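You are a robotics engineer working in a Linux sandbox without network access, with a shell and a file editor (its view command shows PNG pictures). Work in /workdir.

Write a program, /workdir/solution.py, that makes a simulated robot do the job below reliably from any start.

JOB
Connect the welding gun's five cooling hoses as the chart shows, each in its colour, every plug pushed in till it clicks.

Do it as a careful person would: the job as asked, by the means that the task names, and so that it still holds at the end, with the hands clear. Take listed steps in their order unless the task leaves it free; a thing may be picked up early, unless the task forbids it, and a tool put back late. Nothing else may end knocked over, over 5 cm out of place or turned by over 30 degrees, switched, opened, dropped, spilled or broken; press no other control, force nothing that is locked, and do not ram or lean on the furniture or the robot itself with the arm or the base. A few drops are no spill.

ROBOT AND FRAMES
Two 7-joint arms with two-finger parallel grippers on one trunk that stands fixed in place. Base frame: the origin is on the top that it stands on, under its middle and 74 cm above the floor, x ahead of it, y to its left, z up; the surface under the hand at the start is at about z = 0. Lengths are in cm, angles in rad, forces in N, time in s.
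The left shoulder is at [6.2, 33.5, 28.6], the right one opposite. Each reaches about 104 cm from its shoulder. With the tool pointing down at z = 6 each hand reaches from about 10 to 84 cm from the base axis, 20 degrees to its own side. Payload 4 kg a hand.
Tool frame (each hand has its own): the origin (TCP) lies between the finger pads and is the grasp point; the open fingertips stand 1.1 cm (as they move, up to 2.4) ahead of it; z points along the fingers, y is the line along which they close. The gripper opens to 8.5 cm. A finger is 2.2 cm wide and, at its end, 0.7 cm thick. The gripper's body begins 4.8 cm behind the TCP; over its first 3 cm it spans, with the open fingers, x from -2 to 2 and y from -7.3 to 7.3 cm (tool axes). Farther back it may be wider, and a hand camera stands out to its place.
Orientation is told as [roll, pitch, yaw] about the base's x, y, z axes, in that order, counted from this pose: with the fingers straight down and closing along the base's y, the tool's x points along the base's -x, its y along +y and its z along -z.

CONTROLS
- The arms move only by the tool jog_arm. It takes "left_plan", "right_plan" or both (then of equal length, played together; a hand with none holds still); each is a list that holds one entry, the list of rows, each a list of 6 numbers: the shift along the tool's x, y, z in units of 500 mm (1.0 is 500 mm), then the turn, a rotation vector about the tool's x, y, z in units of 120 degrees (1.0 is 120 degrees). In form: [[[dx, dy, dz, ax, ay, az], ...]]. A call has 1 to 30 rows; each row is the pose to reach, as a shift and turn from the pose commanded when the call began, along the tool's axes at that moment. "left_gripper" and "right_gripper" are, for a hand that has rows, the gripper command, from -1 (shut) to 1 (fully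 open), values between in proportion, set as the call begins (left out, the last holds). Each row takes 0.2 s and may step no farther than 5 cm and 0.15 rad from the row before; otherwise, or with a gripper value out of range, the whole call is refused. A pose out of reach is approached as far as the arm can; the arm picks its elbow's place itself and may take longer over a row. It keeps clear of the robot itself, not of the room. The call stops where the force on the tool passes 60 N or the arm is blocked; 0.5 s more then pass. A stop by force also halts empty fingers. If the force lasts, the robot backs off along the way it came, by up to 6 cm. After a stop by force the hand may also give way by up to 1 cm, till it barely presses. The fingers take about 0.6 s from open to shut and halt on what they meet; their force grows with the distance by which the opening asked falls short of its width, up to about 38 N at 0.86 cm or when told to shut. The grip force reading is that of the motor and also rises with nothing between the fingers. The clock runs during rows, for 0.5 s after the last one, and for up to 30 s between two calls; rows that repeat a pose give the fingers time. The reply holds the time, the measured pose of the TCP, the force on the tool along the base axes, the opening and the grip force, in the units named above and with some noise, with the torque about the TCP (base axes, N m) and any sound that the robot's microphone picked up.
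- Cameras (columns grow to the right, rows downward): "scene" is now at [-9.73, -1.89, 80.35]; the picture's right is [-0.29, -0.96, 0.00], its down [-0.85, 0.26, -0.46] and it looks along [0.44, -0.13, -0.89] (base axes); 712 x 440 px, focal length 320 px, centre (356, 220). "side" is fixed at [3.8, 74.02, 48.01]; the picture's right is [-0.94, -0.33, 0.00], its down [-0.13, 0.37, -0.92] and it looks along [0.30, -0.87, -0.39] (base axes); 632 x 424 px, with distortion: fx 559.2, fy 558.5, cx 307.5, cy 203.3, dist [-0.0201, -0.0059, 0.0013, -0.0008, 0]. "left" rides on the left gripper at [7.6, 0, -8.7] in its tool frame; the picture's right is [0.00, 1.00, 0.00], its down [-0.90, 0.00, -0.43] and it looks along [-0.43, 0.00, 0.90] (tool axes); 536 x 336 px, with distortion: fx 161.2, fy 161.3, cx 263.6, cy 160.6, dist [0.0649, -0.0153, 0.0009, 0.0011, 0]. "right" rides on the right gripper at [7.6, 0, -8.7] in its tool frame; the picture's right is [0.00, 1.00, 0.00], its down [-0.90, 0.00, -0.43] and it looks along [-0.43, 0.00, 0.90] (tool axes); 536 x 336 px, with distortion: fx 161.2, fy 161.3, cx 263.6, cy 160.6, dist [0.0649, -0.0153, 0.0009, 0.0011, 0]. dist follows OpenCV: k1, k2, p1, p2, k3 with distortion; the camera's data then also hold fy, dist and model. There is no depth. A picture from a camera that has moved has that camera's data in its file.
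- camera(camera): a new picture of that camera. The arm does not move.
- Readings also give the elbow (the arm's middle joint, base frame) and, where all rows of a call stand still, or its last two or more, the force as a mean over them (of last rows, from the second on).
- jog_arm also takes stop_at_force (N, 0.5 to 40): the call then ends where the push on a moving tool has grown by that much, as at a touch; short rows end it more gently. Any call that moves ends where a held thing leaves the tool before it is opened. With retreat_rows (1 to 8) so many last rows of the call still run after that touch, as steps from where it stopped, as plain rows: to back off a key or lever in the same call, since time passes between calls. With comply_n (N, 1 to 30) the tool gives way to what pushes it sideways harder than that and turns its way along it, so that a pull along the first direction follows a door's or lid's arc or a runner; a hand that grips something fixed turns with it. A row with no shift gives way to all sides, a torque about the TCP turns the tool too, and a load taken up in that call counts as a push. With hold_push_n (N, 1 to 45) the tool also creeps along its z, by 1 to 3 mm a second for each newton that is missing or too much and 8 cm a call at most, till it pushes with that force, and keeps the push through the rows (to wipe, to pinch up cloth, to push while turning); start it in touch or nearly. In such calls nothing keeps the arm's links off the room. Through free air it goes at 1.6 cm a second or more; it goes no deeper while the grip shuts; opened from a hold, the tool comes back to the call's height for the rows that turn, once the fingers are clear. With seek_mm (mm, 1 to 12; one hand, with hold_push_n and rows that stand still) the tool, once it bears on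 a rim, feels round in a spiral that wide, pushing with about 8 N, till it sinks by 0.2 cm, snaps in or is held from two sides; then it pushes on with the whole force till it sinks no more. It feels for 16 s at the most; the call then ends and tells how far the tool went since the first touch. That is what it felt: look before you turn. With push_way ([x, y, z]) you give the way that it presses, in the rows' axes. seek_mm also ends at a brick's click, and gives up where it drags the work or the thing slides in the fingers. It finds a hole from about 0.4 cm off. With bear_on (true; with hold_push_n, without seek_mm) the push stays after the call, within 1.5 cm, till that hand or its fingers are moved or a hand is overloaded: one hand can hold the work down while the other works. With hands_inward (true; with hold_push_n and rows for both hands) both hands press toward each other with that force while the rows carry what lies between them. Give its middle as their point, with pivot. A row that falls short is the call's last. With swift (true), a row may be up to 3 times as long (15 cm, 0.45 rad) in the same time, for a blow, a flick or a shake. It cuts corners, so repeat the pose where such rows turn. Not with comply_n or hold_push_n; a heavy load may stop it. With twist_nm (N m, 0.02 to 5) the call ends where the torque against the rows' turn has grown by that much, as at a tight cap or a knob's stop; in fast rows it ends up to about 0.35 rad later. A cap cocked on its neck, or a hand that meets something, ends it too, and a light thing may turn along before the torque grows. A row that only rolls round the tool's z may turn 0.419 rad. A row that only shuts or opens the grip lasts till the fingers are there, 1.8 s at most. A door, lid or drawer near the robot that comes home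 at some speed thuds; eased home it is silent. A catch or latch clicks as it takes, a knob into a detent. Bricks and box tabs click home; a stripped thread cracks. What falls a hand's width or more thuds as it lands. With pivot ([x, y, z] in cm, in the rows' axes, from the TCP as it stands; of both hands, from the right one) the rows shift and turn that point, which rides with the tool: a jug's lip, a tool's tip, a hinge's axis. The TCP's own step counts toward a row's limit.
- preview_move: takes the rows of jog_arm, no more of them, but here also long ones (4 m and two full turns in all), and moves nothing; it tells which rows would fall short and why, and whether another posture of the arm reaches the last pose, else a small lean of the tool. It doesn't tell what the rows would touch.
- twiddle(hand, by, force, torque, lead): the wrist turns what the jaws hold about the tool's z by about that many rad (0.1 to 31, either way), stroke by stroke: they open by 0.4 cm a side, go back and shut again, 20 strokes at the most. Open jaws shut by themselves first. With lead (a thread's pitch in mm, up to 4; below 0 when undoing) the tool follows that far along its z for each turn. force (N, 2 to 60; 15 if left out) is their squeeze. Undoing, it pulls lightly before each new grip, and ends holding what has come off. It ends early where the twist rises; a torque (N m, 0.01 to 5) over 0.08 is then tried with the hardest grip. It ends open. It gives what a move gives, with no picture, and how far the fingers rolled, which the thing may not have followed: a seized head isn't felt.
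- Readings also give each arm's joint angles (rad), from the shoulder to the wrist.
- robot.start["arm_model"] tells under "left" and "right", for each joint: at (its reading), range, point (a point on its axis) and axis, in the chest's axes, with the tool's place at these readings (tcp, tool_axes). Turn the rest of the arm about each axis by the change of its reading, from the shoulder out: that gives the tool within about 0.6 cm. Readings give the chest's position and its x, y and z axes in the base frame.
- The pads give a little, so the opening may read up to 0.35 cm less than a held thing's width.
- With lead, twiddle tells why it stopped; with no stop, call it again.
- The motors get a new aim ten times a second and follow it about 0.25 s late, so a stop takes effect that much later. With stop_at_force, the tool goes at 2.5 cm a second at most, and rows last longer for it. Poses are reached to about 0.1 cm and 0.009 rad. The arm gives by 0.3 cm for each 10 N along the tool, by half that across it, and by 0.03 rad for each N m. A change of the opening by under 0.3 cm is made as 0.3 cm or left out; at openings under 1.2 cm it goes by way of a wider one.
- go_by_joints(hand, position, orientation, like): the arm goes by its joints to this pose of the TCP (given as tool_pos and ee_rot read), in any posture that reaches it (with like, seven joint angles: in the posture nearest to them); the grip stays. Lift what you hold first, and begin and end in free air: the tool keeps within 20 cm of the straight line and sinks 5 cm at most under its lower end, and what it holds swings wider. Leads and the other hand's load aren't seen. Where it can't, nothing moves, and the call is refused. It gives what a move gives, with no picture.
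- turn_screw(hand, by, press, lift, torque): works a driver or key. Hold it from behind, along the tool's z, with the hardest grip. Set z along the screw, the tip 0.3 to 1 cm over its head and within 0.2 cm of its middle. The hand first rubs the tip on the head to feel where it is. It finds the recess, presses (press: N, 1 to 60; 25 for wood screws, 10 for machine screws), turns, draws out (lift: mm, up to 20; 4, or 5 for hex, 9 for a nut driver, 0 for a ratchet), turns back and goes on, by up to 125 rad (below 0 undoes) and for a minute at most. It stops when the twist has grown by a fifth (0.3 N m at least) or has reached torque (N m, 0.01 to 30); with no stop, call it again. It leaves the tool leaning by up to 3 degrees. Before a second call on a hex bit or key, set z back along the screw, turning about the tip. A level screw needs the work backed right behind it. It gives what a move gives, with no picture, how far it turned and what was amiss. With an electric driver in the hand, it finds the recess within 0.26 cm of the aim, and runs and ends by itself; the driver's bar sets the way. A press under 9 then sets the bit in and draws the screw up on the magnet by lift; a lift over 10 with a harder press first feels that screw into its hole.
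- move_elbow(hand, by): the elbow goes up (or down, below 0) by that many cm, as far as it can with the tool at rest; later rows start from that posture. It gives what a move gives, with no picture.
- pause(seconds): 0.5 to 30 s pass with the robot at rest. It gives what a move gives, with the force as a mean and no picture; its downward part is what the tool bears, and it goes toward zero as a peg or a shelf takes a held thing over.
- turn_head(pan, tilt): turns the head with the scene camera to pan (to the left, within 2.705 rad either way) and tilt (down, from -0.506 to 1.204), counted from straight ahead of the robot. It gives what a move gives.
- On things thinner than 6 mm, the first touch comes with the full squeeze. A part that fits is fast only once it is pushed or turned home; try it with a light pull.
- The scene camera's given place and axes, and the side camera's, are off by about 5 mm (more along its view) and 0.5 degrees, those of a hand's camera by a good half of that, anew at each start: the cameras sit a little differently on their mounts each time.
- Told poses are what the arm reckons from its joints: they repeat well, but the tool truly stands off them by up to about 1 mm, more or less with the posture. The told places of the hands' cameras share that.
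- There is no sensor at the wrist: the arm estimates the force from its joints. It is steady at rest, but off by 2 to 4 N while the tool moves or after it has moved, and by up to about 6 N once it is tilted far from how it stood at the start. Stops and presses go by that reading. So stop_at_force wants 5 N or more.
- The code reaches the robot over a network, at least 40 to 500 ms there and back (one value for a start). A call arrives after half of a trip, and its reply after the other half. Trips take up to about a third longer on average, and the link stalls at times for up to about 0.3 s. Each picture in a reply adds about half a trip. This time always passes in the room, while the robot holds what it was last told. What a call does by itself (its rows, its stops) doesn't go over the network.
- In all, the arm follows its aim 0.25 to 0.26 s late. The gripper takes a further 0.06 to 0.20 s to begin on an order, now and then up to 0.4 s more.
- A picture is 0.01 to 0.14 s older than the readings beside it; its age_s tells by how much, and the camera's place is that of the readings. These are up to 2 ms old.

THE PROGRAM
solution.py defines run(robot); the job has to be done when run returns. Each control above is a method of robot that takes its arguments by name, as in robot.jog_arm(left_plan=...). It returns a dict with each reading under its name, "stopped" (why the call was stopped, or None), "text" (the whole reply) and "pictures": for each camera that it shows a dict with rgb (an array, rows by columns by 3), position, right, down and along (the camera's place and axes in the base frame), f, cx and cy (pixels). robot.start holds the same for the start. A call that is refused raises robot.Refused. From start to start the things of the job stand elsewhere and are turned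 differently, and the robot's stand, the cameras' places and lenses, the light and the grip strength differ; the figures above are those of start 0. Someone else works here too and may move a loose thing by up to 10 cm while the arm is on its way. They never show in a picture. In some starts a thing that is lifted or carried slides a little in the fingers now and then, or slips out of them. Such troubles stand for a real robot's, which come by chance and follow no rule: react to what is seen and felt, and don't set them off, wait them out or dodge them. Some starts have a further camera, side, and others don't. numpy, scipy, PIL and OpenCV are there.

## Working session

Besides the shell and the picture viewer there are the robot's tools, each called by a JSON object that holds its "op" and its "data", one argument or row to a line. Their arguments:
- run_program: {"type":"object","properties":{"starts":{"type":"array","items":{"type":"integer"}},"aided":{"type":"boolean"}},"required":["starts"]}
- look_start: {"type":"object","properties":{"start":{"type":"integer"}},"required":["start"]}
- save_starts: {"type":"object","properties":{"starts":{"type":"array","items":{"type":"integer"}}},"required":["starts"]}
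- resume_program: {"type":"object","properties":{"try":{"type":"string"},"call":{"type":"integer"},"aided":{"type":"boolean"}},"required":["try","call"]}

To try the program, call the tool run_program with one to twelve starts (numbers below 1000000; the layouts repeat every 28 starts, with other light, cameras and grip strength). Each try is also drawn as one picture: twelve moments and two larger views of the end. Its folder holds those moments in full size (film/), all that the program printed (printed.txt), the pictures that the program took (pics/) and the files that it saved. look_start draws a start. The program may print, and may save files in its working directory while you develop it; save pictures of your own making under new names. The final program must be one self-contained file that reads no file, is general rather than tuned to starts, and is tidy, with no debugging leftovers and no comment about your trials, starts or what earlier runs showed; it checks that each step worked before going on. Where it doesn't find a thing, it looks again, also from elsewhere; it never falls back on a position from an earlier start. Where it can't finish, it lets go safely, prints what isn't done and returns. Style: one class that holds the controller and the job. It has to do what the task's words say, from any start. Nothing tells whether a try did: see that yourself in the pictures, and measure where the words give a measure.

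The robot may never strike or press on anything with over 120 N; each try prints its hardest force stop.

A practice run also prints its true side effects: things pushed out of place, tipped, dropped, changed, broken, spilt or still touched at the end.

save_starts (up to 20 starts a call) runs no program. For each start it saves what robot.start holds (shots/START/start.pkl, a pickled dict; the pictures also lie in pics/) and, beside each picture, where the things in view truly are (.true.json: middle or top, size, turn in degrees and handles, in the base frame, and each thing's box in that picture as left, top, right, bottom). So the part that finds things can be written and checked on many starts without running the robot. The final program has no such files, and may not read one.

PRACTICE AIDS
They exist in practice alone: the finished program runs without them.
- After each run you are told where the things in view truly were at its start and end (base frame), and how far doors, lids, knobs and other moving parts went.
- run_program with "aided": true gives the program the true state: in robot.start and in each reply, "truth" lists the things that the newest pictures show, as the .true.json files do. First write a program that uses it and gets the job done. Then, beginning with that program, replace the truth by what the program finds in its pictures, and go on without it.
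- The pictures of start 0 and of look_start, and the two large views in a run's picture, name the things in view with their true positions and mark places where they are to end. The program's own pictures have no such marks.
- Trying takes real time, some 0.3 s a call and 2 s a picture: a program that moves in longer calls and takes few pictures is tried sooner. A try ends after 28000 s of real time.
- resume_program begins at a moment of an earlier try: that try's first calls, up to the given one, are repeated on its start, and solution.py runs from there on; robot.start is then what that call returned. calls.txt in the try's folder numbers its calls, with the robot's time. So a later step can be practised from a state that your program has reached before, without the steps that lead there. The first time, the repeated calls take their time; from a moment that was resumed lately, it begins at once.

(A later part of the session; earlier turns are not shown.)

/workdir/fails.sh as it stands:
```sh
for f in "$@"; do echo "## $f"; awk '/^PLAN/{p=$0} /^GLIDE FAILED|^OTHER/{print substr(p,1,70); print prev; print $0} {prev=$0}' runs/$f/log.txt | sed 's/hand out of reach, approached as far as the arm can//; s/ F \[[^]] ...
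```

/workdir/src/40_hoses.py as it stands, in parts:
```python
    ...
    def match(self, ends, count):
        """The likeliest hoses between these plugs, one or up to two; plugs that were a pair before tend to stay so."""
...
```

```bash
cd /workdir; awk '/^PLAN regripG/,/^== survey3/' runs/014_start30/log.txt | cut -c1-200 | grep -v "n=1[0-9]\|n=2[0-9]" | head -120
```

```text
PLAN regripG right [-13.   -48.05   1.13] [-1.23  0.29 -0.5 ] cost 13.1 2.4 1.6 ('spot', array([-10.33, -51.04,   1.19]), array([-1.68,  0.3 ,  0.  ]))
aim view 43 moved [0.02 0.01 0.06] err [ 0.05 -0.   -0.02] cost 12.5
  261.1 r n=4 st [31.21, -43.61, 2.85, -1.23, 0.34, -0.5] F [0.3, -1.0, -0.8] gap 2.44 q [0.5, 0.8, 0.5, 2.2, 0.2, 0.7, -1.4] 
  262.5 r n=3 st [30.5, -44.46, 1.19, -1.23, 0.34, -0.5] F [1.8, -0.6, -1.3] gap 2.44 q [0.5, 0.8, 0.5, 2.2, 0.2, 0.6, -1.4] {'stop_at_force': 8}
  263.9 r n=2 st [30.49, -44.47, 1.18, -1.23, 0.34, -0.5] F [1.6, -0.4, -1.3] gap 1.51 q [0.5, 0.8, 0.5, 2.2, 0.2, 0.6, -1.4] 
  265.0 r n=2 st [31.28, -43.32, 3.28, -1.23, 0.34, -0.5] F [1.0, -1.1, -2.3] gap 1.51 q [0.5, 0.7, 0.5, 2.2, 0.2, 0.7, -1.4] 
regrip from [ 1.18 -1.23  0.34 -0.5 ] 2.4 spot [-10.31 -51.02   1.19] [-1.68  0.3   0.  ]
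  267.4 r n=9 st [33.19, -47.54, 3.18, -1.68, 0.3, 0.0] F [1.5, -0.2, -1.5] gap 1.51 q [0.3, 0.6, 0.6, 2.4, 0.0, 0.2, -1.5] 
  268.9 r n=3 st [33.19, -47.43, 1.17, -1.68, 0.31, -0.0] F [-0.5, 0.2, 1.7] gap 1.51 q [0.2, 0.6, 0.5, 2.4, -0.0, 0.2, -1.5] {'stop_at_force': 8}
  270.3 r n=2 st [33.2, -47.42, 1.17, -1.68, 0.3, 0.0] F [0.3, 0.3, 0.3] gap 2.39 q [0.2, 0.6, 0.5, 2.4, -0.0, 0.2, -1.5] 
  271.4 r n=2 st [33.22, -47.36, 0.45, -1.68, 0.15, -0.08] F [0.1, 1.1, 0.1] gap 2.39 q [-0.1, 0.6, 0.3, 2.3, -0.0, 0.3, -1.3] {'stop_at_force': 8}
  272.9 r n=2 st [33.18, -47.37, 0.46, -1.68, 0.15, -0.08] F [-0.1, -1.1, 0.0] gap 1.61 q [-0.1, 0.6, 0.3, 2.3, -0.0, 0.3, -1.3] 
  273.9 r n=2 st [33.47, -47.0, 2.88, -1.68, 0.15, -0.08] F [0.7, -1.7, -3.0] gap 1.61 q [-0.0, 0.5, 0.3, 2.3, -0.0, 0.4, -1.3] 
regripped [-10.28 -50.87   0.45] [-1.68  0.15 -0.08]
  285.1 l n=3 st [26.45, -15.77, 12.19, -0.0, 0.0, -0.6] F [-0.4, 0.4, 2.2] gap 2.37 q [0.5, 0.6, -0.7, 2.1, 0.3, 0.1, -1.3] 
grip view 44 prior [0.24 2.08] 0.153 seen [-1.17  1.81] 0.129 true [-1.13  1.91] 0.000 tip y 0.65 
TROUBLE the plug has slid too far in the fingers
  298.9 r n=8 st [26.02, -49.7, 2.66, -2.58, 0.16, 0.0] F [2.9, 4.8, -3.1] gap 1.61 q [-0.2, 0.5, 0.4, 2.4, -0.2, 0.4, -1.9] 
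  300.4 r n=4 st [25.9, -49.53, 0.61, -2.58, 0.15, -0.0] F [1.2, 5.6, 1.6] gap 1.61 q [-0.3, 0.6, 0.4, 2.4, -0.2, 0.3, -1.8] {'stop_at_force': 8}
  302.1 r n=2 st [25.85, -49.52, 0.59, -2.58, 0.15, 0.0] F [1.1, -0.4, -2.8] gap 2.44 q [-0.3, 0.6, 0.4, 2.4, -0.2, 0.3, -1.8] 
  304.3 r n=8 st [26.48, -49.29, 16.97, -2.58, 0.15, 0.0] F [0.5, -0.1, -1.7] gap 2.44 q [0.0, 0.1, 0.6, 2.2, 0.1, 0.9, -2.1] 
  310.1 r n=7 st [30.76, -38.59, 18.71, -0.65, -0.18, -0.13] F [0.6, -1.0, -1.0] gap 2.44 q [0.0, 0.2, 0.3, 2.0, -0.0, 1.2, -0.4] 
  320.6 r n=8 st [12.12, -59.07, 22.48, 0.18, -0.18, 0.15] F [0.5, -1.0, -2.5] gap 2.44 q [-0.7, 0.1, 0.5, 2.0, 0.1, 1.2, 1.4] 
  323.2 l n=9 st [31.55, 7.37, 18.71, 1.02, -0.17, 0.04] F [-0.4, -0.3, 1.6] gap 2.37 q [-0.0, 0.4, -0.9, 1.9, 0.1, 1.0, -1.9] 
  325.6 l n=8 st [27.13, 7.04, 22.5, 1.56, 0.04, 0.09] F [-0.4, -1.6, 0.4] gap 2.37 q [0.3, 0.3, -0.7, 1.8, 0.1, 1.2, -2.6] 
  328.3 l n=9 st [17.62, -8.18, 24.38, 0.95, -0.16, -0.09] F [-0.7, -0.1, 2.2] gap 2.37 q [0.5, 0.3, -0.9, 1.8, 0.3, 1.0, -2.5] 
  333.2 l n=6 st [33.58, -14.45, 19.3, -0.15, -0.05, 0.1] F [-1.7, 0.2, -0.1] gap 2.37 q [0.7, 0.9, -0.9, 1.1, 0.7, 1.6, -1.3] 
== survey2 t=333 view48 r0.95[-24.4, 2.7, 0.8] r0.95[-17.2, 2.8, 0.8] r0.95[-13.1, -54.1, 0.9] r0.95[-7.0, -54.4, 0.9] b0.95[-27.1, -52.5, 0.8] b0.95[-4.8, 0.4, 0.9] b0.94[-2.7, -46.5, 0.9] b0.91[-16.
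PLAN connectG left [-21.05 -45.34   0.54] [-1.71  0.41  0.  ] cost 4.9 2.4 1.6 
  344.6 r n=9 st [27.51, -64.44, 22.0, -0.49, -0.0, -0.0] F [0.7, 1.1, -1.3] gap 2.44 q [-0.5, 0.3, 0.5, 1.8, -0.1, 1.1, 0.6] 
aim view 58 moved [ 0.02 -0.02  0.07] err [ 0.01 -0.    0.11] cost 4.9
  350.8 l n=4 st [22.53, -41.1, 2.26, -1.71, 0.39, 0.0] F [-1.3, 0.0, 0.6] gap 2.37 q [0.9, 1.3, -1.1, 1.0, 1.1, 1.0, -0.1] 
  352.2 l n=3 st [22.53, -41.91, 0.6, -1.7, 0.39, 0.0] F [-0.7, 1.2, 0.9] gap 2.37 q [0.9, 1.4, -1.1, 1.0, 1.2, 1.0, -0.1] {'stop_at_force': 8}
  353.4 l n=2 st [22.53, -41.91, 0.61, -1.7, 0.39, 0.0] F [-0.8, 1.2, 1.0] gap 1.56 q [0.9, 1.4, -1.1, 1.0, 1.2, 1.0, -0.1] 
  354.6 l n=2 st [22.67, -40.98, 3.0, -1.7, 0.39, 0.0] F [-0.3, 0.5, 1.2] gap 1.56 q [0.9, 1.3, -1.1, 1.0, 1.2, 1.0, -0.1] 
  362.3 r n=7 st [26.6, -39.66, 16.82, 0.0, -0.0, 0.34] F [1.1, -1.2, -1.6] gap 2.44 q [-0.4, 0.1, 0.3, 2.2, -0.3, 1.1, 1.0] 
  363.9 r n=3 st [26.57, -37.24, 12.06, -0.0, 0.01, 0.6] F [1.9, -2.0, -1.0] gap 2.44 q [-0.6, 0.4, 0.4, 2.3, -0.6, 1.1, 1.4] 
grip view 59 prior [0.22 2.15] 0.448 seen [0.24 2.26] 0.470 true [0.17 2.23] 0.361 tip y 0.11 
  365.5 l n=3 st [38.13, -26.46, 8.83, -0.0, 0.47, 0.0] F [-1.4, -0.9, 1.4] gap 1.56 q [1.0, 1.0, -0.7, 1.1, 1.1, 1.3, -1.8] 
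  366.7 l n=3 st [39.82, -26.45, 9.04, 0.01, 0.47, 0.0] F [-1.5, -0.4, -0.1] gap 1.56 q [1.0, 1.0, -0.6, 1.1, 1.1, 1.3, -1.8] 
  367.5 l n=1 st [39.77, -26.49, 9.02, -0.0, 0.47, 0.0] F [-2.6, 0.0, -0.8] gap 1.56 q [1.0, 1.0, -0.6, 1.1, 1.1, 1.3, -1.8] 
  369.4 l n=6 st [40.42, -26.66, 8.97, -0.01, 0.46, -0.0] F [-10.2, 2.3, 3.2] gap 1.56 q [1.0, 1.1, -0.7, 1.1, 1.1, 1.3, -1.8] 
  371.2 l n=6 st [39.83, -26.56, 9.02, -0.01, 0.47, -0.0] F [-1.1, 0.6, -0.9] gap 1.56 q [1.0, 1.1, -0.7, 1.1, 1.1, 1.3, -1.8] 
push G False False
  372.0 l n=1 st [39.67, -26.42, 9.03, 0.01, 0.47, 0.0] F [-1.1, 0.2, 0.4] gap 1.56 q [1.0, 1.1, -0.7, 1.1, 1.1, 1.3, -1.8] 
  372.8 l n=1 st [39.84, -26.59, 9.23, -0.0, 0.47, -0.0] F [-1.4, -1.4, 1.6] gap 1.56 q [1.0, 1.0, -0.7, 1.1, 1.1, 1.3, -1.8] 
  374.7 l n=6 st [40.41, -26.69, 9.18, -0.01, 0.46, -0.0] F [-12.4, 1.9, 0.8] gap 1.56 q [1.0, 1.1, -0.7, 1.1, 1.1, 1.3, -1.7] 
  376.5 l n=6 st [39.85, -26.55, 9.22, -0.0, 0.47, -0.0] F [-1.4, -0.5, 0.2] gap 1.56 q [1.0, 1.0, -0.7, 1.1, 1.1, 1.3, -1.8] 
push G False False
  377.4 l n=1 st [39.68, -26.51, 8.72, -0.0, 0.47, 0.01] F [-1.3, -1.2, 0.2] gap 1.56 q [1.0, 1.1, -0.7, 1.1, 1.1, 1.3, -1.8] 
  378.3 l n=1 st [39.79, -26.47, 8.85, -0.0, 0.47, -0.0] F [-0.7, 0.8, 1.5] gap 1.56 q [1.0, 1.0, -0.6, 1.1, 1.1, 1.2, -1.8] 
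  380.1 l n=6 st [40.83, -26.5, 8.79, -0.0, 0.47, 0.0] F [-9.0, 0.7, 0.1] gap 1.56 q [1.0, 1.1, -0.6, 1.1, 1.1, 1.2, -1.7] 
  381.6 l n=4 st [40.95, -26.53, 8.8, -0.0, 0.46, 0.0] F [-19.6, 7.0, 4.6] gap 1.56 q [1.0, 1.1, -0.6, 1.0, 1.1, 1.2, -1.7] 
  382.7 l n=2 st [40.97, -26.51, 8.8, -0.01, 0.46, -0.01] F [-21.6, 3.4, 2.3] gap 1.56 q [1.0, 1.1, -0.6, 1.1, 1.1, 1.2, -1.7] 
  383.7 l n=2 st [40.99, -26.53, 8.77, -0.0, 0.47, -0.01] F [-25.9, 3.9, 3.0] gap 1.56 q [1.0, 1.1, -0.7, 1.1, 1.1, 1.2, -1.8] 
  384.8 l n=2 st [41.0, -26.53, 8.79, -0.0, 0.47, -0.01] F [-27.8, 1.8, 3.0] gap 1.56 q [1.0, 1.1, -0.7, 1.1, 1.1, 1.2, -1.8] 
  385.8 l n=2 st [41.03, -26.54, 8.79, -0.0, 0.46, -0.0] F [-29.2, 1.6, 5.1] gap 1.56 q [1.0, 1.1, -0.7, 1.0, 1.1, 1.2, -1.8] 
  386.8 l n=2 st [41.08, -26.55, 8.8, 0.0, 0.46, -0.01] F [-29.0, -0.2, 4.6] gap 1.56 q [1.0, 1.1, -0.7, 1.1, 1.1, 1.2, -1.8] 
  388.5 l n=2 st [41.09, -26.56, 8.83, 0.01, 0.45, -0.01] F [-3.2, -0.2, 0.4] gap 1.56 q [1.0, 1.1, -0.7, 1.0, 1.1, 1.2, -1.7]  stops so far: 1 stopped in row 2 (left hand): the arm was blocked; the c
push G False False
  394.5 l n=6 st [39.91, -26.63, 9.0, -0.0, 0.47, -0.0] F [-2.5, -0.5, 0.3] gap 1.56 q [1.0, 1.0, -0.6, 1.1, 1.1, 1.2, -1.8]  stops so far: 1
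  395.4 l n=1 st [39.64, -26.7, 9.01, -0.0, 0.47, 0.01] F [-1.2, -0.7, 0.4] gap 1.56 q [1.0, 1.0, -0.6, 1.1, 1.1, 1.3, -1.8]  stops so far: 1
  397.2 l n=6 st [40.4, -26.68, 8.97, -0.0, 0.46, 0.01] F [-12.0, 3.6, 4.0] gap 1.56 q [1.0, 1.1, -0.6, 1.0, 1.1, 1.3, -1.7]  stops so far: 1
  399.0 l n=6 st [39.71, -26.67, 8.92, -0.0, 0.47, 0.01] F [-1.7, -0.7, 0.6] gap 1.56 q [1.0, 1.1, -0.6, 1.1, 1.1, 1.3, -1.8]  stops so far: 1
push G False False
  399.8 l n=1 st [39.74, -26.34, 8.98, 0.0, 0.47, -0.0] F [-0.4, -0.7, -0.9] gap 1.56 q [1.0, 1.0, -0.6, 1.1, 1.1, 1.2, -1.8]  stops so far: 1
  400.7 l n=1 st [39.7, -26.35, 8.98, -0.0, 0.47, -0.0] F [-0.5, -0.9, -1.0] gap 1.56 q [1.0, 1.0, -0.6, 1.1, 1.1, 1.2, -1.8]  stops so far: 1
  402.5 l n=6 st [40.42, -26.48, 8.93, -0.01, 0.46, 0.0] F [-12.4, 1.1, 2.3] gap 1.56 q [1.0, 1.1, -0.6, 1.1, 1.1, 1.2, -1.7]  stops so far: 1
  404.3 l n=6 st [39.76, -26.29, 9.01, -0.0, 0.48, 0.0] F [-1.2, -0.9, 0.2] gap 1.56 q [1.0, 1.0, -0.6, 1.1, 1.1, 1.2, -1.8]  stops so far: 1
push G False False
  405.6 l n=3 st [38.11, -26.5, 8.93, 0.0, 0.46, -0.0] F [-0.7, -0.2, -0.1] gap 1.56 q [1.0, 1.0, -0.6, 1.1, 1.1, 1.2, -1.8]  stops so far: 1
  407.0 l n=4 st [34.07, -26.51, 12.03, -0.0, 0.41, 0.0] F [-0.7, 0.1, -0.1] gap 1.56 q [1.0, 1.0, -0.7, 1.1, 1.0, 1.3, -1.8]  stops so far: 1
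  408.5 r n=3 st [26.63, -39.77, 16.88, -0.0, 0.0, 0.35] F [0.1, 0.4, -2.1] gap 2.44 q [-0.4, 0.1, 0.4, 2.2, -0.3, 1.1, 1.0]  stops so far: 1
  410.0 r n=3 st [26.62, -37.14, 11.98, -0.01, -0.01, 0.6] F [1.1, -0.3, 0.1] gap 2.44 q [-0.6, 0.4, 0.4, 2.3, -0.6, 1.1, 1.3]  stops so far: 1
grip view 62 prior [0.24 2.26] 0.470 seen [0.24 2.2 ] 0.458 true [0.2  2.23] 0.364 tip y -0.02 
  411.6 l n=3 st [38.09, -26.47, 8.85, 0.0, 0.46, -0.0] F [-1.2, -0.6, 2.0] gap 1.56 q [1.0, 1.0, -0.6, 1.1, 1.1, 1.2, -1.8]  stops so far: 1
  412.8 l n=3 st [39.92, -26.49, 8.92, 0.0, 0.46, -0.0] F [-0.9, -2.3, 0.3] gap 1.56 q [1.0, 1.0, -0.6, 1.1, 1.1, 1.2, -1.8]  stops so far: 1
  413.6 l n=1 st [39.71, -26.5, 8.96, -0.01, 0.46, 0.0] F [-0.5, -1.2, 0.5] gap 1.56 q [1.0, 1.0, -0.6, 1.1, 1.1, 1.3, -1.8]  stops so far: 1
  415.5 l n=6 st [40.4, -26.64, 8.94, -0.01, 0.45, 0.01] F [-12.2, 1.3, 1.7] gap 1.56 q [1.0, 1.1, -0.6, 1.0, 1.1, 1.3, -1.7]  stops so far: 1
  417.3 l n=6 st [39.76, -26.54, 8.98, -0.01, 0.46, 0.0] F [-1.0, -0.4, -0.7] gap 1.56 q [1.0, 1.0, -0.6, 1.1, 1.1, 1.2, -1.8]  stops so far: 1
push G False False
  418.1 l n=1 st [39.79, -26.52, 9.09, 0.0, 0.45, -0.0] F [-1.4, 0.2, -0.3] gap 1.56 q [1.0, 1.0, -0.6, 1.1, 1.1, 1.2, -1.7]  stops so far: 1
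  418.9 l n=1 st [39.74, -26.42, 9.05, -0.0, 0.46, 0.0] F [-2.9, -0.4, -0.1] gap 1.56 q [1.0, 1.0, -0.6, 1.1, 1.1, 1.2, -1.8]  stops so far: 1
  420.8 l n=6 st [40.42, -26.62, 9.01, -0.01, 0.45, 0.0] F [-13.2, 1.2, 3.2] gap 1.56 q [1.0, 1.1, -0.6, 1.0, 1.1, 1.2, -1.7]  stops so far: 1
  422.6 l n=6 st [39.75, -26.51, 9.04, -0.0, 0.46, 0.0] F [-1.5, 0.4, 0.6] gap 1.56 q [1.0, 1.0, -0.6, 1.1, 1.1, 1.3, -1.8]  stops so far: 1
push G False False
  423.5 l n=1 st [39.82, -26.42, 8.75, -0.0, 0.46, 0.0] F [-1.6, -0.7, 0.3] gap 1.56 q [1.0, 1.1, -0.6, 1.1, 1.1, 1.2, -1.8]  stops so far: 1
  424.3 l n=1 st [39.77, -26.45, 8.71, 0.0, 0.45, -0.0] F [-1.8, -0.4, -0.5] gap 1.56 q [1.0, 1.1, -0.6, 1.1, 1.1, 1.2, -1.8]  stops so far: 1
  426.1 l n=6 st [40.8, -26.55, 8.79, 0.0, 0.44, 0.0] F [-9.0, 2.2, 2.1] gap 1.56 q [1.0, 1.1, -0.6, 1.0, 1.1, 1.3, -1.7]  stops so far: 1
  427.6 l n=4 st [40.95, -26.52, 8.82, 0.0, 0.44, 0.0] F [-17.8, 4.6, 4.9] gap 1.56 q [1.0, 1.1, -0.6, 1.0, 1.1, 1.3, -1.7]  stops so far: 1
  428.6 l n=2 st [40.97, -26.54, 8.79, 0.0, 0.45, -0.0] F [-21.6, 2.9, 3.0] gap 1.56 q [1.0, 1.1, -0.6, 1.0, 1.1, 1.2, -1.7]  stops so far: 1
push G False False
  432.3 l n=2 st [38.64, -26.63, 8.88, -0.0, 0.45, 0.01] F [-1.4, 0.2, 0.4] gap 1.56 q [1.0, 1.0, -0.6, 1.1, 1.1, 1.3, -1.8]  stops so far: 1
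  433.3 l n=2 st [39.75, -26.74, 8.97, 0.0, 0.45, 0.0] F [-0.3, -0.7, 1.5] gap 1.56 q [1.0, 1.1, -0.6, 1.0, 1.1, 1.3, -1.8]  stops so far: 1
  435.2 l n=6 st [40.39, -26.78, 8.88, -0.0, 0.44, 0.01] F [-12.5, 2.0, 2.4] gap 1.56 q [1.0, 1.1, -0.6, 1.0, 1.1, 1.3, -1.7]  stops so far: 1
  437.0 l n=6 st [39.78, -26.78, 8.97, -0.0, 0.46, 0.0] F [-1.0, -1.4, 1.1] gap 1.56 q [1.0, 1.1, -0.6, 1.0, 1.1, 1.3, -1.7]  stops so far: 1
push G False False
  437.9 l n=1 st [39.76, -26.27, 8.89, -0.0, 0.45, 0.0] F [-2.5, 0.7, 0.2] gap 1.56 q [1.0, 1.0, -0.6, 1.1, 1.1, 1.2, -1.8]  stops so far: 1
  438.7 l n=1 st [39.78, -26.28, 8.86, -0.0, 0.46, -0.0] F [-1.6, 0.1, 0.0] gap 1.56 q [1.0, 1.0, -0.6, 1.1, 1.1, 1.2, -1.8]  stops so far: 1
  440.5 l n=6 st [40.78, -26.45, 8.74, -0.01, 0.46, -0.0] F [-7.7, -1.6, 0.2] gap 1.56 q [1.0, 1.1, -0.6, 1.1, 1.1, 1.2, -1.7]  stops so far: 1
  441.9 l n=4 st [40.94, -26.51, 8.79, -0.0, 0.45, 0.0] F [-20.3, 5.3, 2.6] gap 1.56 q [1.0, 1.1, -0.6, 1.0, 1.1, 1.2, -1.7]  stops so far: 1
  443.0 l n=2 st [40.95, -26.52, 8.76, 0.0, 0.46, 0.0] F [-23.0, 4.0, 0.9] gap 1.56 q [1.0, 1.1, -0.6, 1.0, 1.1, 1.2, -1.7]  stops so far: 1
push G False False
  446.5 l n=1 st [39.72, -26.51, 8.74, 0.0, 0.5, -0.0] F [-2.6, -0.7, 0.1] gap 1.56 q [1.0, 1.0, -0.6, 1.1, 1.1, 1.2, -1.8]  stops so far: 1
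  447.3 l n=1 st [39.83, -26.43, 8.77, -0.01, 0.51, 0.0] F [-2.7, -0.7, -0.8] gap 1.56 q [1.0, 1.0, -0.6, 1.1, 1.1, 1.2, -1.8]  stops so far: 1
  449.1 l n=6 st [40.73, -26.46, 8.69, -0.01, 0.5, 0.0] F [-10.8, 1.8, 0.4] gap 1.56 q [1.0, 1.1, -0.6, 1.1, 1.1, 1.2, -1.8]  stops so far: 1
  450.6 l n=4 st [40.88, -26.53, 8.7, -0.01, 0.5, 0.0] F [-20.5, 5.5, 3.2] gap 1.56 q [1.0, 1.1, -0.6, 1.1, 1.1, 1.2, -1.8]  stops so far: 1
  453.2 l n=9 st [39.93, -26.48, 8.75, -0.0, 0.51, -0.0] F [-1.9, -1.5, 0.3] gap 1.56 q [1.0, 1.0, -0.6, 1.1, 1.1, 1.2, -1.8]  stops so far: 1
push G False False
  454.2 l n=2 st [39.71, -26.5, 9.06, -0.0, 0.41, -0.0] F [-0.2, -0.4, 0.2] gap 1.56 q [1.0, 1.1, -0.7, 1.0, 1.0, 1.3, -1.7]  stops so far: 1
  455.1 l n=1 st [39.77, -26.58, 9.05, -0.0, 0.41, 0.01] F [-1.7, 0.2, -1.0] gap 1.56 q [1.0, 1.1, -0.7, 1.0, 1.0, 1.3, -1.7]  stops so far: 1
  456.9 l n=6 st [40.9, -26.54, 8.98, -0.0, 0.4, 0.01] F [-8.1, 1.9, -0.3] gap 1.56 q [1.0, 1.1, -0.7, 1.0, 1.0, 1.3, -1.7]  stops so far: 1
  458.3 l n=4 st [41.43, -26.5, 8.95, -0.0, 0.4, 0.01] F [-12.9, 4.5, 2.0] gap 1.56 q [1.0, 1.1, -0.7, 1.0, 1.0, 1.3, -1.7]  stops so far: 1
  459.3 l n=2 st [41.51, -26.51, 8.98, -0.0, 0.41, 0.01] F [-16.5, 1.8, -0.3] gap 1.56 q [1.0, 1.1, -0.7, 1.0, 1.0, 1.3, -1.7]  stops so far: 1
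  460.3 l n=2 st [41.58, -26.53, 8.95, -0.0, 0.4, 0.0] F [-20.7, 2.9, 1.5] gap 1.56 q [1.0, 1.1, -0.7, 1.0, 1.0, 1.3, -1.7]  stops so far: 1
  461.4 l n=2 st [41.99, -26.51, 8.99, -0.0, 0.41, 0.0] F [-19.2, 1.1, -0.2] gap 1.56 q [1.0, 1.1, -0.7, 1.0, 1.0, 1.3, -1.7]  heard: snap stops so far: 1
  462.6 l n=3 st [41.98, -26.5, 8.99, -0.0, 0.41, 0.0] F [-11.5, -2.0, -2.0] gap 1.56 q [1.0, 1.1, -0.7, 1.0, 1.0, 1.3, -1.7]  stops so far: 1
  463.7 l n=2 st [41.98, -26.5, 9.0, -0.0, 0.4, 0.0] F [-7.4, -3.7, -2.8] gap 1.56 q [0.9, 1.1, -0.7, 1.0, 1.0, 1.3, -1.6]  stops so far: 1
push G True True
  465.6 l n=2 st [41.98, -26.51, 9.01, -0.0, 0.4, 0.0] F [-0.9, 0.2, 0.7] gap 2.44 q [0.9, 1.1, -0.7, 1.0, 1.0, 1.3, -1.6]  stops so far: 1
```

```bash
cd /workdir; cat runs/01[2-5]*/log.txt | grep -o 'heard: [a-z, ]*' | sed 's/ stops so far//; s/ stopped in row//' | sort | uniq -c; grep -n 'heard:' runs/01[2-5]*/log.txt | grep -v 'heard: snap' | cut -c1-260; grep -n "OTHER FORCE" runs/01[2-5]*/log.txt | head
```

```text
      1 heard: pop
    237 heard: snap
      4 heard: thud
runs/012_start2/log.txt:240:  553.4 r n=17 st [33.98, -0.86, 11.99, 0.01, 0.3, -0.01] F [-0.9, -1.7, -0.7] gap 1.6 q [1.7, 0.5, 0.9, 2.0, -0.3, 0.6, -0.7]  heard: thud
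runs/012_start9/log.txt:513:  1136.3 r n=7 st [44.38, -30.11, 3.07, -0.01, 0.31, 0.0] F [-0.5, 1.2, -1.5] gap 1.57 q [0.2, 0.5, 0.1, 2.4, 0.2, -0.0, -0.3]  heard: pop
runs/013_start12/log.txt:125:  272.3 l n=17 st [17.24, -12.28, 25.03, -0.07, -0.19, -0.1] F [-0.1, -1.3, 0.9] gap 2.35 q [0.8, 0.4, -0.5, 1.5, 0.0, 1.2, -1.2]  heard: thud
runs/014_start30/log.txt:551:  1199.3 r n=16 st [33.62, -51.99, 18.57, -2.13, 0.12, -0.11] F [-0.1, -1.3, -2.0] gap 1.64 q [0.4, 0.6, 1.4, 1.9, -0.4, 1.2, -1.0]  heard: thud stops so far: 2 stopped in row 7 (right hand): the held thing left the tool; the comma
runs/014_start30/log.txt:596:  1307.9 r n=16 st [29.76, -52.61, 20.5, -1.07, 0.08, -0.2] F [0.0, -0.5, -3.6] gap 2.44 q [0.6, 0.2, 1.2, 2.0, 0.0, 1.0, -0.4]  heard: thud stops so far: 2
```

```bash
cd /workdir; sh fails.sh 014_start41 014_start29 014_start28 014_start32 014_start34 014_start36 014_start38 014_start39 014_start40 | grep -v TOUCH | cut -c1-200; for s in 28 29 32 34 36 38 39 40 41; do echo $s $(grep -c '^PLAN' runs/014_start$s/log.txt) $(grep -c 'push . False' runs/014_start$s/log.txt) $(grep '^TROUBLE' runs/014_start$s/log.txt | cut -c9-40 | tr '\n' ';'); done
```

```text
## 014_start41
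PLAN shiftB left [-4.6  -9.53  0.32] [-2.33 -0.2   0.  ] cost 10.2 1.5
  854.8 l n=3 st [43.81, 3.83, 0.91, -2.33, -0.2, 0.0] q [0.3, 0.9, -0.8, 1.7, 1.0, 1.0, 0.7] {'stop_at_force': 8} stopped in row 3 (left hand): the force on the tool changed by as much as was asked; 
GLIDE FAILED left [43.91, 3.97, 0.32, -2.33, -0.2, 0.0] stopped in row 3 (left hand): the force on the tool changed by as much as was asked; the commanded pose now lies on the row's line, as far along
PLAN regripB left [ -5.9  -10.85   0.36] [0.76 0.24 0.  ] cost 20.0 2.
  913.9 l n=4 st [42.26, 2.03, 2.96, 0.72, 0.24, -0.01] q [0.8, 0.7, -0.0, 1.8, 0.4, 0.7, -1.9] {'stop_at_force': 8} stopped in row 2 (left hand): the force on the tool changed by as much as was asked
GLIDE FAILED left [42.61, 2.67, 0.35, 0.72, 0.24, 0.0] stopped in row 2 (left hand): the force on the tool changed by as much as was asked; the commanded pose now lies on the row's line, as far along 
PLAN regripB left [-26.04  -2.69   1.41] [ 1.64 -0.18  0.35] cost 9.2 
  979.7 l n=16 st [17.18, 13.41, 4.8, -2.14, -1.06, -0.05] q [1.3, 1.1, -0.6, 1.8, 0.7, 1.6, -0.2]  left : row 1 (row 1: the arm would meet the robot's body; short by 0.2 cm and 0.052 rad)
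GLIDE FAILED left [18.81, 12.17, 2.44, -3.54, -1.39, -0.2] None
## 014_start29
## 014_start28
PLAN regripE right [-15.05 -39.8    0.51] [-1.58 -0.43  0.  ] cost 7.9
  766.0 r n=6 st [26.89, -17.95, 0.76, -1.14, 0.28, 0.0] q [1.3, 0.6, 0.5, 2.4, -0.1, 0.3, -1.9] {'stop_at_force': 8} stopped in row 6 (right hand): the force on the tool changed by as much as was ask
GLIDE FAILED right [26.86, -17.91, 0.43, -1.14, 0.3, 0.0] stopped in row 6 (right hand): the force on the tool changed by as much as was asked; the commanded pose now lies on the row's line, as far al
## 014_start32
PLAN regripD left [-18.51  -4.33   0.96] [ 1.46 -0.33  0.35] cost 6.9 
  334.6 l n=3 st [35.19, 1.05, 0.95, 0.86, -0.3, -0.0] q [0.3, 0.8, -0.4, 1.9, -0.1, 0.5, -1.4] {'stop_at_force': 8} stopped in row 3 (left hand): the force on the tool changed by as much as was asked
GLIDE FAILED left [35.15, 1.07, 0.86, 0.86, -0.3, 0.0] stopped in row 3 (left hand): the force on the tool changed by as much as was asked; the commanded pose now lies on the row's line, as far along 
PLAN regripE right [-24.13 -42.08   0.9 ] [-1.62  0.28 -0.35] cost 6.9
  697.0 r n=4 st [35.58, -45.11, 2.33, -2.65, 0.29, -0.02] q [-0.1, 0.6, 0.2, 2.0, 0.1, 0.7, -2.4] {'stop_at_force': 8} stopped in row 3 (right hand): the force on the tool changed by as much as was a
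GLIDE FAILED right [35.53, -46.21, 0.63, -2.67, 0.3, 0.0] stopped in row 3 (right hand): the force on the tool changed by as much as was asked; the commanded pose now lies on the row's line, as far al
## 014_start34
## 014_start36
PLAN regripD right [-5.53 -7.22  0.31] [0.82 0.23 0.  ] cost 7.0 2.05 
  411.3 r n=2 st [36.01, -8.21, 0.73, 1.86, 0.3, -0.0] q [0.3, 0.7, -0.2, 2.1, -0.5, 0.3, 1.9] {'stop_at_force': 8} stopped in row 2 (right hand): the force on the tool changed by as much as was asked
GLIDE FAILED right [36.33, -9.18, 0.43, 1.85, 0.3, 0.0] stopped in row 2 (right hand): the force on the tool changed by as much as was asked; the commanded pose now lies on the row's line, as far alon
## 014_start38
PLAN regripD left [-18.34  -4.58   0.74] [ 1.26 -0.13  0.35] cost 5.3 
  645.6 l n=3 st [25.37, 0.22, 0.67, 0.66, -0.0, -0.0] q [1.2, 0.6, 0.2, 2.1, -0.2, 0.4, -1.5] {'stop_at_force': 8} stopped in row 3 (left hand): the force on the tool changed by as much as was asked;
GLIDE FAILED left [25.35, 0.31, 0.59, 0.66, -0.0, 0.0] stopped in row 3 (left hand): the force on the tool changed by as much as was asked; the commanded pose now lies on the row's line, as far along 
PLAN regripH right [-23.28 -44.82   1.11] [-1.44 -0.35 -0.5 ] cost 14.
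  1233.5 r n=3 st [30.11, -40.04, 1.4, -1.89, -0.3, -0.0] q [-0.8, 0.6, -0.2, 2.4, -0.6, 0.3, -0.7] {'stop_at_force': 8} stopped in row 3 (right hand): the held thing left the tool; the commanded pose
GLIDE FAILED right [30.23, -40.11, 1.17, -1.89, -0.3, 0.0] stopped in row 3 (right hand): the held thing left the tool; the commanded pose is now the measured one
PLAN regripH right [-23.28 -44.82   1.11] [-1.44 -0.35 -0.5 ] cost 14.
  1236.4 r n=5 st [30.24, -40.22, 1.41, -1.9, -0.13, -0.03] q [-0.4, 0.5, 0.0, 2.4, -0.5, 0.3, -0.9] {'stop_at_force': 8} stopped in row 4 (right hand): the force on the tool changed by as much as was
GLIDE FAILED right [30.05, -40.09, 0.39, -1.89, 0.15, -0.08] stopped in row 4 (right hand): the force on the tool changed by as much as was asked; the commanded pose now lies on the row's line, as far
## 014_start39
PLAN regripJ right [-16.6  -47.41   1.2 ] [-1.36 -0.35 -0.5 ] cost 10.
  709.3 r n=3 st [31.69, -42.44, 1.18, -1.82, -0.3, 0.0] q [-0.2, 0.7, 0.7, 2.4, -1.1, 0.8, -0.0] {'stop_at_force': 8} stopped in row 3 (right hand): the force on the tool changed by as much as was as
GLIDE FAILED right [31.78, -42.42, 1.12, -1.82, -0.3, 0.0] stopped in row 3 (right hand): the force on the tool changed by as much as was asked; the commanded pose now lies on the row's line, as far a
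PLAN regripJ right [-16.6  -47.41   1.2 ] [-1.36 -0.35 -0.5 ] cost 10.
  712.3 r n=5 st [31.54, -42.59, 0.94, -1.82, -0.06, -0.04] q [0.1, 0.6, 0.8, 2.4, -1.0, 0.6, -0.3] {'stop_at_force': 8} stopped in row 5 (right hand): the force on the tool changed by as much as was 
GLIDE FAILED right [31.62, -42.6, 0.39, -1.82, 0.15, -0.08] stopped in row 5 (right hand): the force on the tool changed by as much as was asked; the commanded pose now lies on the row's line, as far 
## 014_start40
PLAN regripG left [ -1.83 -35.78   0.98] [-1.6   0.22  0.5 ] cost 14.2
  172.5 l n=3 st [29.73, -20.14, 1.23, -2.33, 0.29, 0.0] q [0.5, 1.1, -0.9, 1.4, 0.7, 0.9, 0.8] {'stop_at_force': 8} stopped in row 3 (left hand): the force on the tool changed by as much as was asked
GLIDE FAILED left [29.71, -20.15, 0.99, -2.33, 0.3, 0.0] stopped in row 3 (left hand): the force on the tool changed by as much as was asked; the commanded pose now lies on the row's line, as far alon
PLAN connectF right [-21.82  -9.62   0.52] [ 2.03 -0.03  0.  ] cost 3.
  1334.3 r n=3 st [27.69, 2.07, 0.87, 0.66, 0.14, 0.0] q [1.2, 0.6, 0.2, 2.1, -0.2, 0.3, -0.2] {'stop_at_force': 8} stopped in row 3 (right hand): the force on the tool changed by as much as was asked
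GLIDE FAILED right [27.68, 2.19, 0.47, 0.66, 0.15, 0.0] stopped in row 3 (right hand): the force on the tool changed by as much as was asked; the commanded pose now lies on the row's line, as far alon
28 14 0 the fingers do not hold what the;
29 10 1
32 11 2 the plug has slid too far in the;
34 14 1
36 12 0 something is in the way of the f;
38 15 2 something is in the way of the f;
39 16 1 the plug has slid too far in the;something is in the way of the f;
40 17 0 the plug has slid too far in the;
41 18 4 the fingers do not hold what the;something is in the way of the f;something is in the way of the f;the left hand did not get throug;
```

```bash
cd /workdir; sed -n '533,556p;578,598p' runs/014_start30/log.txt | cut -c1-260
```

```text
  1154.3 r n=16 st [24.65, -41.3, 11.94, -1.06, 0.06, -0.12] F [-0.4, 0.0, -4.4] gap 1.56 q [1.0, 0.2, 1.5, 2.5, -0.1, 0.7, -0.5]  stops so far: 1
  1158.1 r n=15 st [33.95, -30.82, 12.06, -0.01, 0.15, 0.0] F [0.7, 1.1, -2.1] gap 1.56 q [1.0, 0.1, 1.1, 2.4, -0.3, 0.5, 0.3]  stops so far: 1
  1162.2 l n=15 st [25.1, -21.31, 12.52, -0.0, 0.22, -0.35] F [-0.3, 0.9, 0.3] gap 2.37 q [0.9, 0.7, -0.7, 1.8, 1.0, 0.7, -2.1]  stops so far: 1
  1164.0 l n=4 st [26.71, -19.99, 12.47, 0.0, -0.0, -0.6] F [-0.3, -0.2, 1.3] gap 2.37 q [0.5, 0.7, -0.8, 2.0, 1.0, 0.2, -1.9]  stops so far: 1
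grip view 184 prior [0.33 1.86] 0.157 seen [1.31 1.71] 0.403 true [1.27 1.73] 0.407 tip y -0.16 
TROUBLE the plug has slid too far in the fingers
  1169.0 l n=17 st [34.98, 31.99, 22.04, 0.5, -0.05, 0.03] F [-1.2, -0.2, 1.4] gap 2.37 q [-1.1, 0.6, -1.6, 2.0, 0.6, 1.3, -1.3]  stops so far: 1
UNWIND left
  1171.1 l n=7 st [38.39, 33.43, 24.03, 0.0, -0.0, 0.0] F [-0.4, 0.9, -1.2] gap 2.37 q [-1.0, 0.7, -1.8, 1.9, 0.7, 1.5, -0.9]  stops so far: 1
  q [-0.037, 0.093, -0.023, 1.909, 0.007, 1.141, 0.014]
  1178.8 l n=9 st [34.96, 31.96, 22.02, 0.5, -0.04, 0.02] F [0.5, 0.7, 0.3] gap 2.37 q [0.0, 0.1, -0.0, 2.0, 0.0, 1.1, -0.5]  stops so far: 1
  1183.8 r n=21 st [25.22, -33.89, 12.42, -1.37, 0.16, -0.09] F [-0.9, 0.1, -2.7] gap 1.56 q [1.5, 0.4, 1.7, 2.5, -0.3, 0.8, -0.9]  stops so far: 1
  1188.6 r n=21 st [35.28, -51.99, 12.16, -2.74, 0.15, -0.03] F [1.1, 23.7, -6.1] gap 1.79 q [0.4, 0.8, 1.4, 2.0, -0.7, 1.2, -1.4]  stops so far: 1
  1190.8 r n=8 st [35.09, -51.99, 2.78, -2.76, 0.13, -0.04] F [1.7, 26.7, 3.2] gap 1.79 q [0.2, 0.9, 1.2, 2.1, -0.9, 1.0, -1.3]  stops so far: 1
  1193.0 r n=5 st [35.22, -51.02, 0.62, -2.75, 0.13, -0.07] F [-0.7, 12.4, 1.0] gap 1.79 q [0.2, 1.0, 1.2, 2.1, -1.0, 1.0, -1.3] {'stop_at_force': 8} stops so far: 2 stopped in row 5 (right hand): the arm was blocked; the commanded pose is now the measured one
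GLIDE FAILED right [35.17, -53.38, 0.47, -2.76, 0.16, 0.0] stopped in row 5 (right hand): the arm was blocked; the commanded pose is now the measured one
  1195.3 r n=2 st [35.25, -50.31, 0.59, -2.74, 0.12, -0.09] F [-0.5, 5.5, -0.8] gap 2.44 q [0.2, 1.0, 1.2, 2.1, -1.0, 1.0, -1.2]  stops so far: 2
  1197.5 r n=8 st [35.94, -50.76, 16.73, -2.76, 0.13, -0.06] F [0.6, 10.4, -5.7] gap 2.37 q [0.4, 0.7, 1.5, 1.9, -0.6, 1.3, -1.5]  stops so far: 2
  1199.3 r n=16 st [33.62, -51.99, 18.57, -2.13, 0.12, -0.11] F [-0.1, -1.3, -2.0] gap 1.64 q [0.4, 0.6, 1.4, 1.9, -0.4, 1.2, -1.0]  heard: thud stops so far: 2 stopped in row 7 (right hand): the held thing left the tool; the commanded pose is now the measured
GLIDE FAILED right [29.8, -52.6, 20.52, -1.08, 0.08, -0.2] stopped in row 7 (right hand): the held thing left the tool; the commanded pose is now the measured one
UNWIND right
  1203.9 r n=20 st [37.97, -33.55, 23.99, -0.0, -0.0, -0.0] F [0.1, -0.8, -3.5] gap 2.44 q [0.9, 0.1, 1.0, 1.9, -0.1, 1.1, 0.2]  stops so far: 2
  q [0.099, 0.08, 0.129, 1.923, -0.009, 1.141, 0.03]
  1210.4 r n=12 st [29.9, -52.6, 20.41, -1.08, 0.08, -0.19] F [0.2, -0.1, -2.7] gap 2.44 q [-0.1, 0.1, 0.4, 2.0, 0.2, 1.0, -0.7]  stops so far: 2
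  1262.0 r n=2 st [38.01, -46.7, 0.63, -2.2, -0.01, 0.0] F [0.5, 0.2, -2.8] gap 2.47 q [0.2, 0.8, 0.9, 2.2, -1.0, 0.7, -0.7]  stops so far: 2
  1263.1 r n=2 st [38.07, -46.77, 0.35, -2.21, 0.15, 0.08] F [-1.2, -1.8, -4.0] gap 2.47 q [0.4, 0.8, 1.0, 2.2, -1.0, 0.6, -0.9] {'stop_at_force': 8} stops so far: 2
  1265.0 r n=2 st [37.99, -46.73, 0.33, -2.21, 0.15, 0.08] F [-1.1, -0.9, -2.8] gap 1.56 q [0.4, 0.8, 1.0, 2.2, -1.0, 0.6, -0.9]  stops so far: 2
  1266.0 r n=2 st [38.08, -46.28, 2.85, -2.21, 0.15, 0.08] F [0.2, -0.6, -2.5] gap 1.56 q [0.5, 0.8, 1.1, 2.2, -0.9, 0.6, -1.0]  stops so far: 2
regripped [ -5.44 -50.27   0.35] [-2.21  0.15  0.08]
  1269.9 r n=16 st [24.96, -41.16, 12.0, -1.19, 0.05, -0.1] F [0.3, -1.5, -1.9] gap 1.56 q [1.0, 0.2, 1.5, 2.5, -0.2, 0.7, -0.6]  stops so far: 2
  1273.8 r n=16 st [33.86, -30.79, 12.01, -0.0, 0.15, 0.0] F [0.0, -1.5, -2.7] gap 1.56 q [1.0, 0.1, 1.0, 2.4, -0.3, 0.5, 0.2]  stops so far: 2
  1278.4 l n=15 st [25.24, -21.02, 12.47, 0.0, 0.21, -0.35] F [-1.2, -0.1, -0.6] gap 2.37 q [1.0, 0.6, -0.4, 1.8, 0.7, 0.5, -1.9]  stops so far: 2
  1280.9 l n=4 st [26.47, -20.11, 12.24, -0.01, 0.01, -0.59] F [-0.5, -0.1, 1.0] gap 2.37 q [0.6, 0.6, -0.7, 2.0, 0.6, 0.2, -1.6]  stops so far: 2
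grip view 199 prior [0.3  1.98] 0.153 seen [0.97 1.37] 0.545 true [0.87 1.37] 0.539 tip y 0.01 
TROUBLE the plug has slid too far in the fingers
  1286.3 l n=19 st [34.88, 32.05, 21.69, 0.5, -0.05, 0.02] F [-1.2, 0.8, -0.2] gap 2.37 q [-1.1, 0.3, -1.4, 2.0, 0.3, 1.2, -1.0]  stops so far: 2
  1292.5 r n=20 st [24.87, -34.64, 12.4, -1.41, 0.16, -0.09] F [1.3, 0.1, -2.6] gap 1.56 q [1.5, 0.4, 1.7, 2.5, -0.3, 0.8, -1.0]  stops so far: 2
  1297.0 r n=19 st [30.17, -46.56, 12.47, -2.66, 0.15, -0.0] F [-0.9, -0.5, -3.0] gap 1.56 q [0.6, 0.7, 1.5, 2.2, -0.6, 1.0, -1.4]  stops so far: 2
  1299.2 r n=8 st [30.2, -46.55, 2.39, -2.65, 0.15, -0.0] F [0.1, -1.5, -2.1] gap 1.56 q [0.4, 0.8, 1.2, 2.3, -1.0, 0.8, -1.2]  stops so far: 2
  1300.6 r n=3 st [30.22, -46.58, 0.5, -2.66, 0.15, 0.0] F [0.8, 0.7, -1.6] gap 1.56 q [0.4, 0.9, 1.1, 2.3, -1.0, 0.7, -1.2] {'stop_at_force': 8} stops so far: 2
  1301.8 r n=2 st [30.21, -46.6, 0.51, -2.66, 0.16, 0.0] F [0.2, -0.6, -1.3] gap 2.44 q [0.4, 0.9, 1.1, 2.3, -1.0, 0.7, -1.2]  stops so far: 2
  1304.1 r n=8 st [30.92, -46.32, 17.0, -2.66, 0.16, 0.01] F [0.3, 0.5, -2.8] gap 2.44 q [0.8, 0.6, 1.6, 2.1, -0.5, 1.1, -1.5]  stops so far: 2
  1307.9 r n=16 st [29.76, -52.61, 20.5, -1.07, 0.08, -0.2] F [0.0, -0.5, -3.6] gap 2.44 q [0.6, 0.2, 1.2, 2.0, 0.0, 1.0, -0.4]  heard: thud stops so far: 2
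  1310.2 r n=7 st [30.87, -38.6, 18.66, -0.65, -0.17, -0.13] F [-0.1, -1.2, -1.3] gap 2.44 q [0.7, 0.2, 1.0, 2.1, -0.1, 1.2, -0.2]  stops so far: 2
  1313.0 r n=10 st [17.31, -14.0, 20.05, -0.24, -0.16, -0.18] F [-0.8, -1.5, -2.0] gap 2.44 q [1.4, 0.1, 0.5, 2.1, -0.1, 1.2, -1.1]  stops so far: 2
```

```bash
cd /workdir; cat > t_f.py <<'E'
import re,glob,sys,numpy as np
n=0
for f in sorted(sum((glob.glob(f'runs/{p}*/log.txt') for p in sys.argv[1:]),[])):
    for i,l in enumerate(open(f)):
        m=re.match(r'  ([\d.]+) (\w) n=(\d+) st (\[.*?\]) F (\[.*?\]) gap ([\d.]+)',l)
        if m and int(m[3])>=7:
            F=np.linalg.norm(eval(m[5])); n+=float(m[6])<2
            if F>10: print(f[5:-8],i+1,m[1],m[2],m[3],m[4],m[5],m[6])
print(n)
E
python t_f.py 012 013 014 015
```

```text
012_start10 53 164.2 r 12 [36.03, -4.33, 3.88, -0.01, 0.36, 0.01] [20.8, 0.7, -1.8] 1.55
012_start2 334 732.0 r 18 [26.74, 1.35, 12.21, 0.83, 0.15, 0.0] [-6.9, -10.9, -4.2] 1.6
012_start2 360 803.8 r 22 [33.8, -5.62, 11.71, 0.01, 0.29, -0.01] [-6.8, -7.7, -3.6] 1.6
012_start2 369 818.4 r 11 [29.96, -1.48, 12.44, 0.44, 0.3, -0.01] [-6.0, -10.1, -3.7] 1.6
012_start2 394 882.7 r 13 [33.14, -5.09, 11.8, 0.04, 0.29, -0.0] [-7.9, -8.1, -3.2] 1.6
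013_start12 166 366.6 l 10 [35.67, -16.5, 8.62, -0.0, 0.38, -0.01] [13.4, -5.1, -7.1] 1.56
014_start30 185 431.3 l 10 [40.97, -26.5, 8.75, 0.0, 0.47, -0.01] [11.9, -6.7, -1.3] 1.56
014_start30 545 1188.6 r 21 [35.28, -51.99, 12.16, -2.74, 0.15, -0.03] [1.1, 23.7, -6.1] 1.79
014_start30 546 1190.8 r 8 [35.09, -51.99, 2.78, -2.76, 0.13, -0.04] [1.7, 26.7, 3.2] 1.79
014_start30 550 1197.5 r 8 [35.94, -50.76, 16.73, -2.76, 0.13, -0.06] [0.6, 10.4, -5.7] 2.37
014_start32 328 693.6 r 15 [35.67, -45.02, 12.48, -2.65, 0.29, -0.02] [2.7, 26.4, -4.8] 1.61
014_start32 329 695.8 r 8 [35.61, -46.1, 2.92, -2.67, 0.29, -0.0] [2.9, 33.1, 1.5] 1.61
583
```

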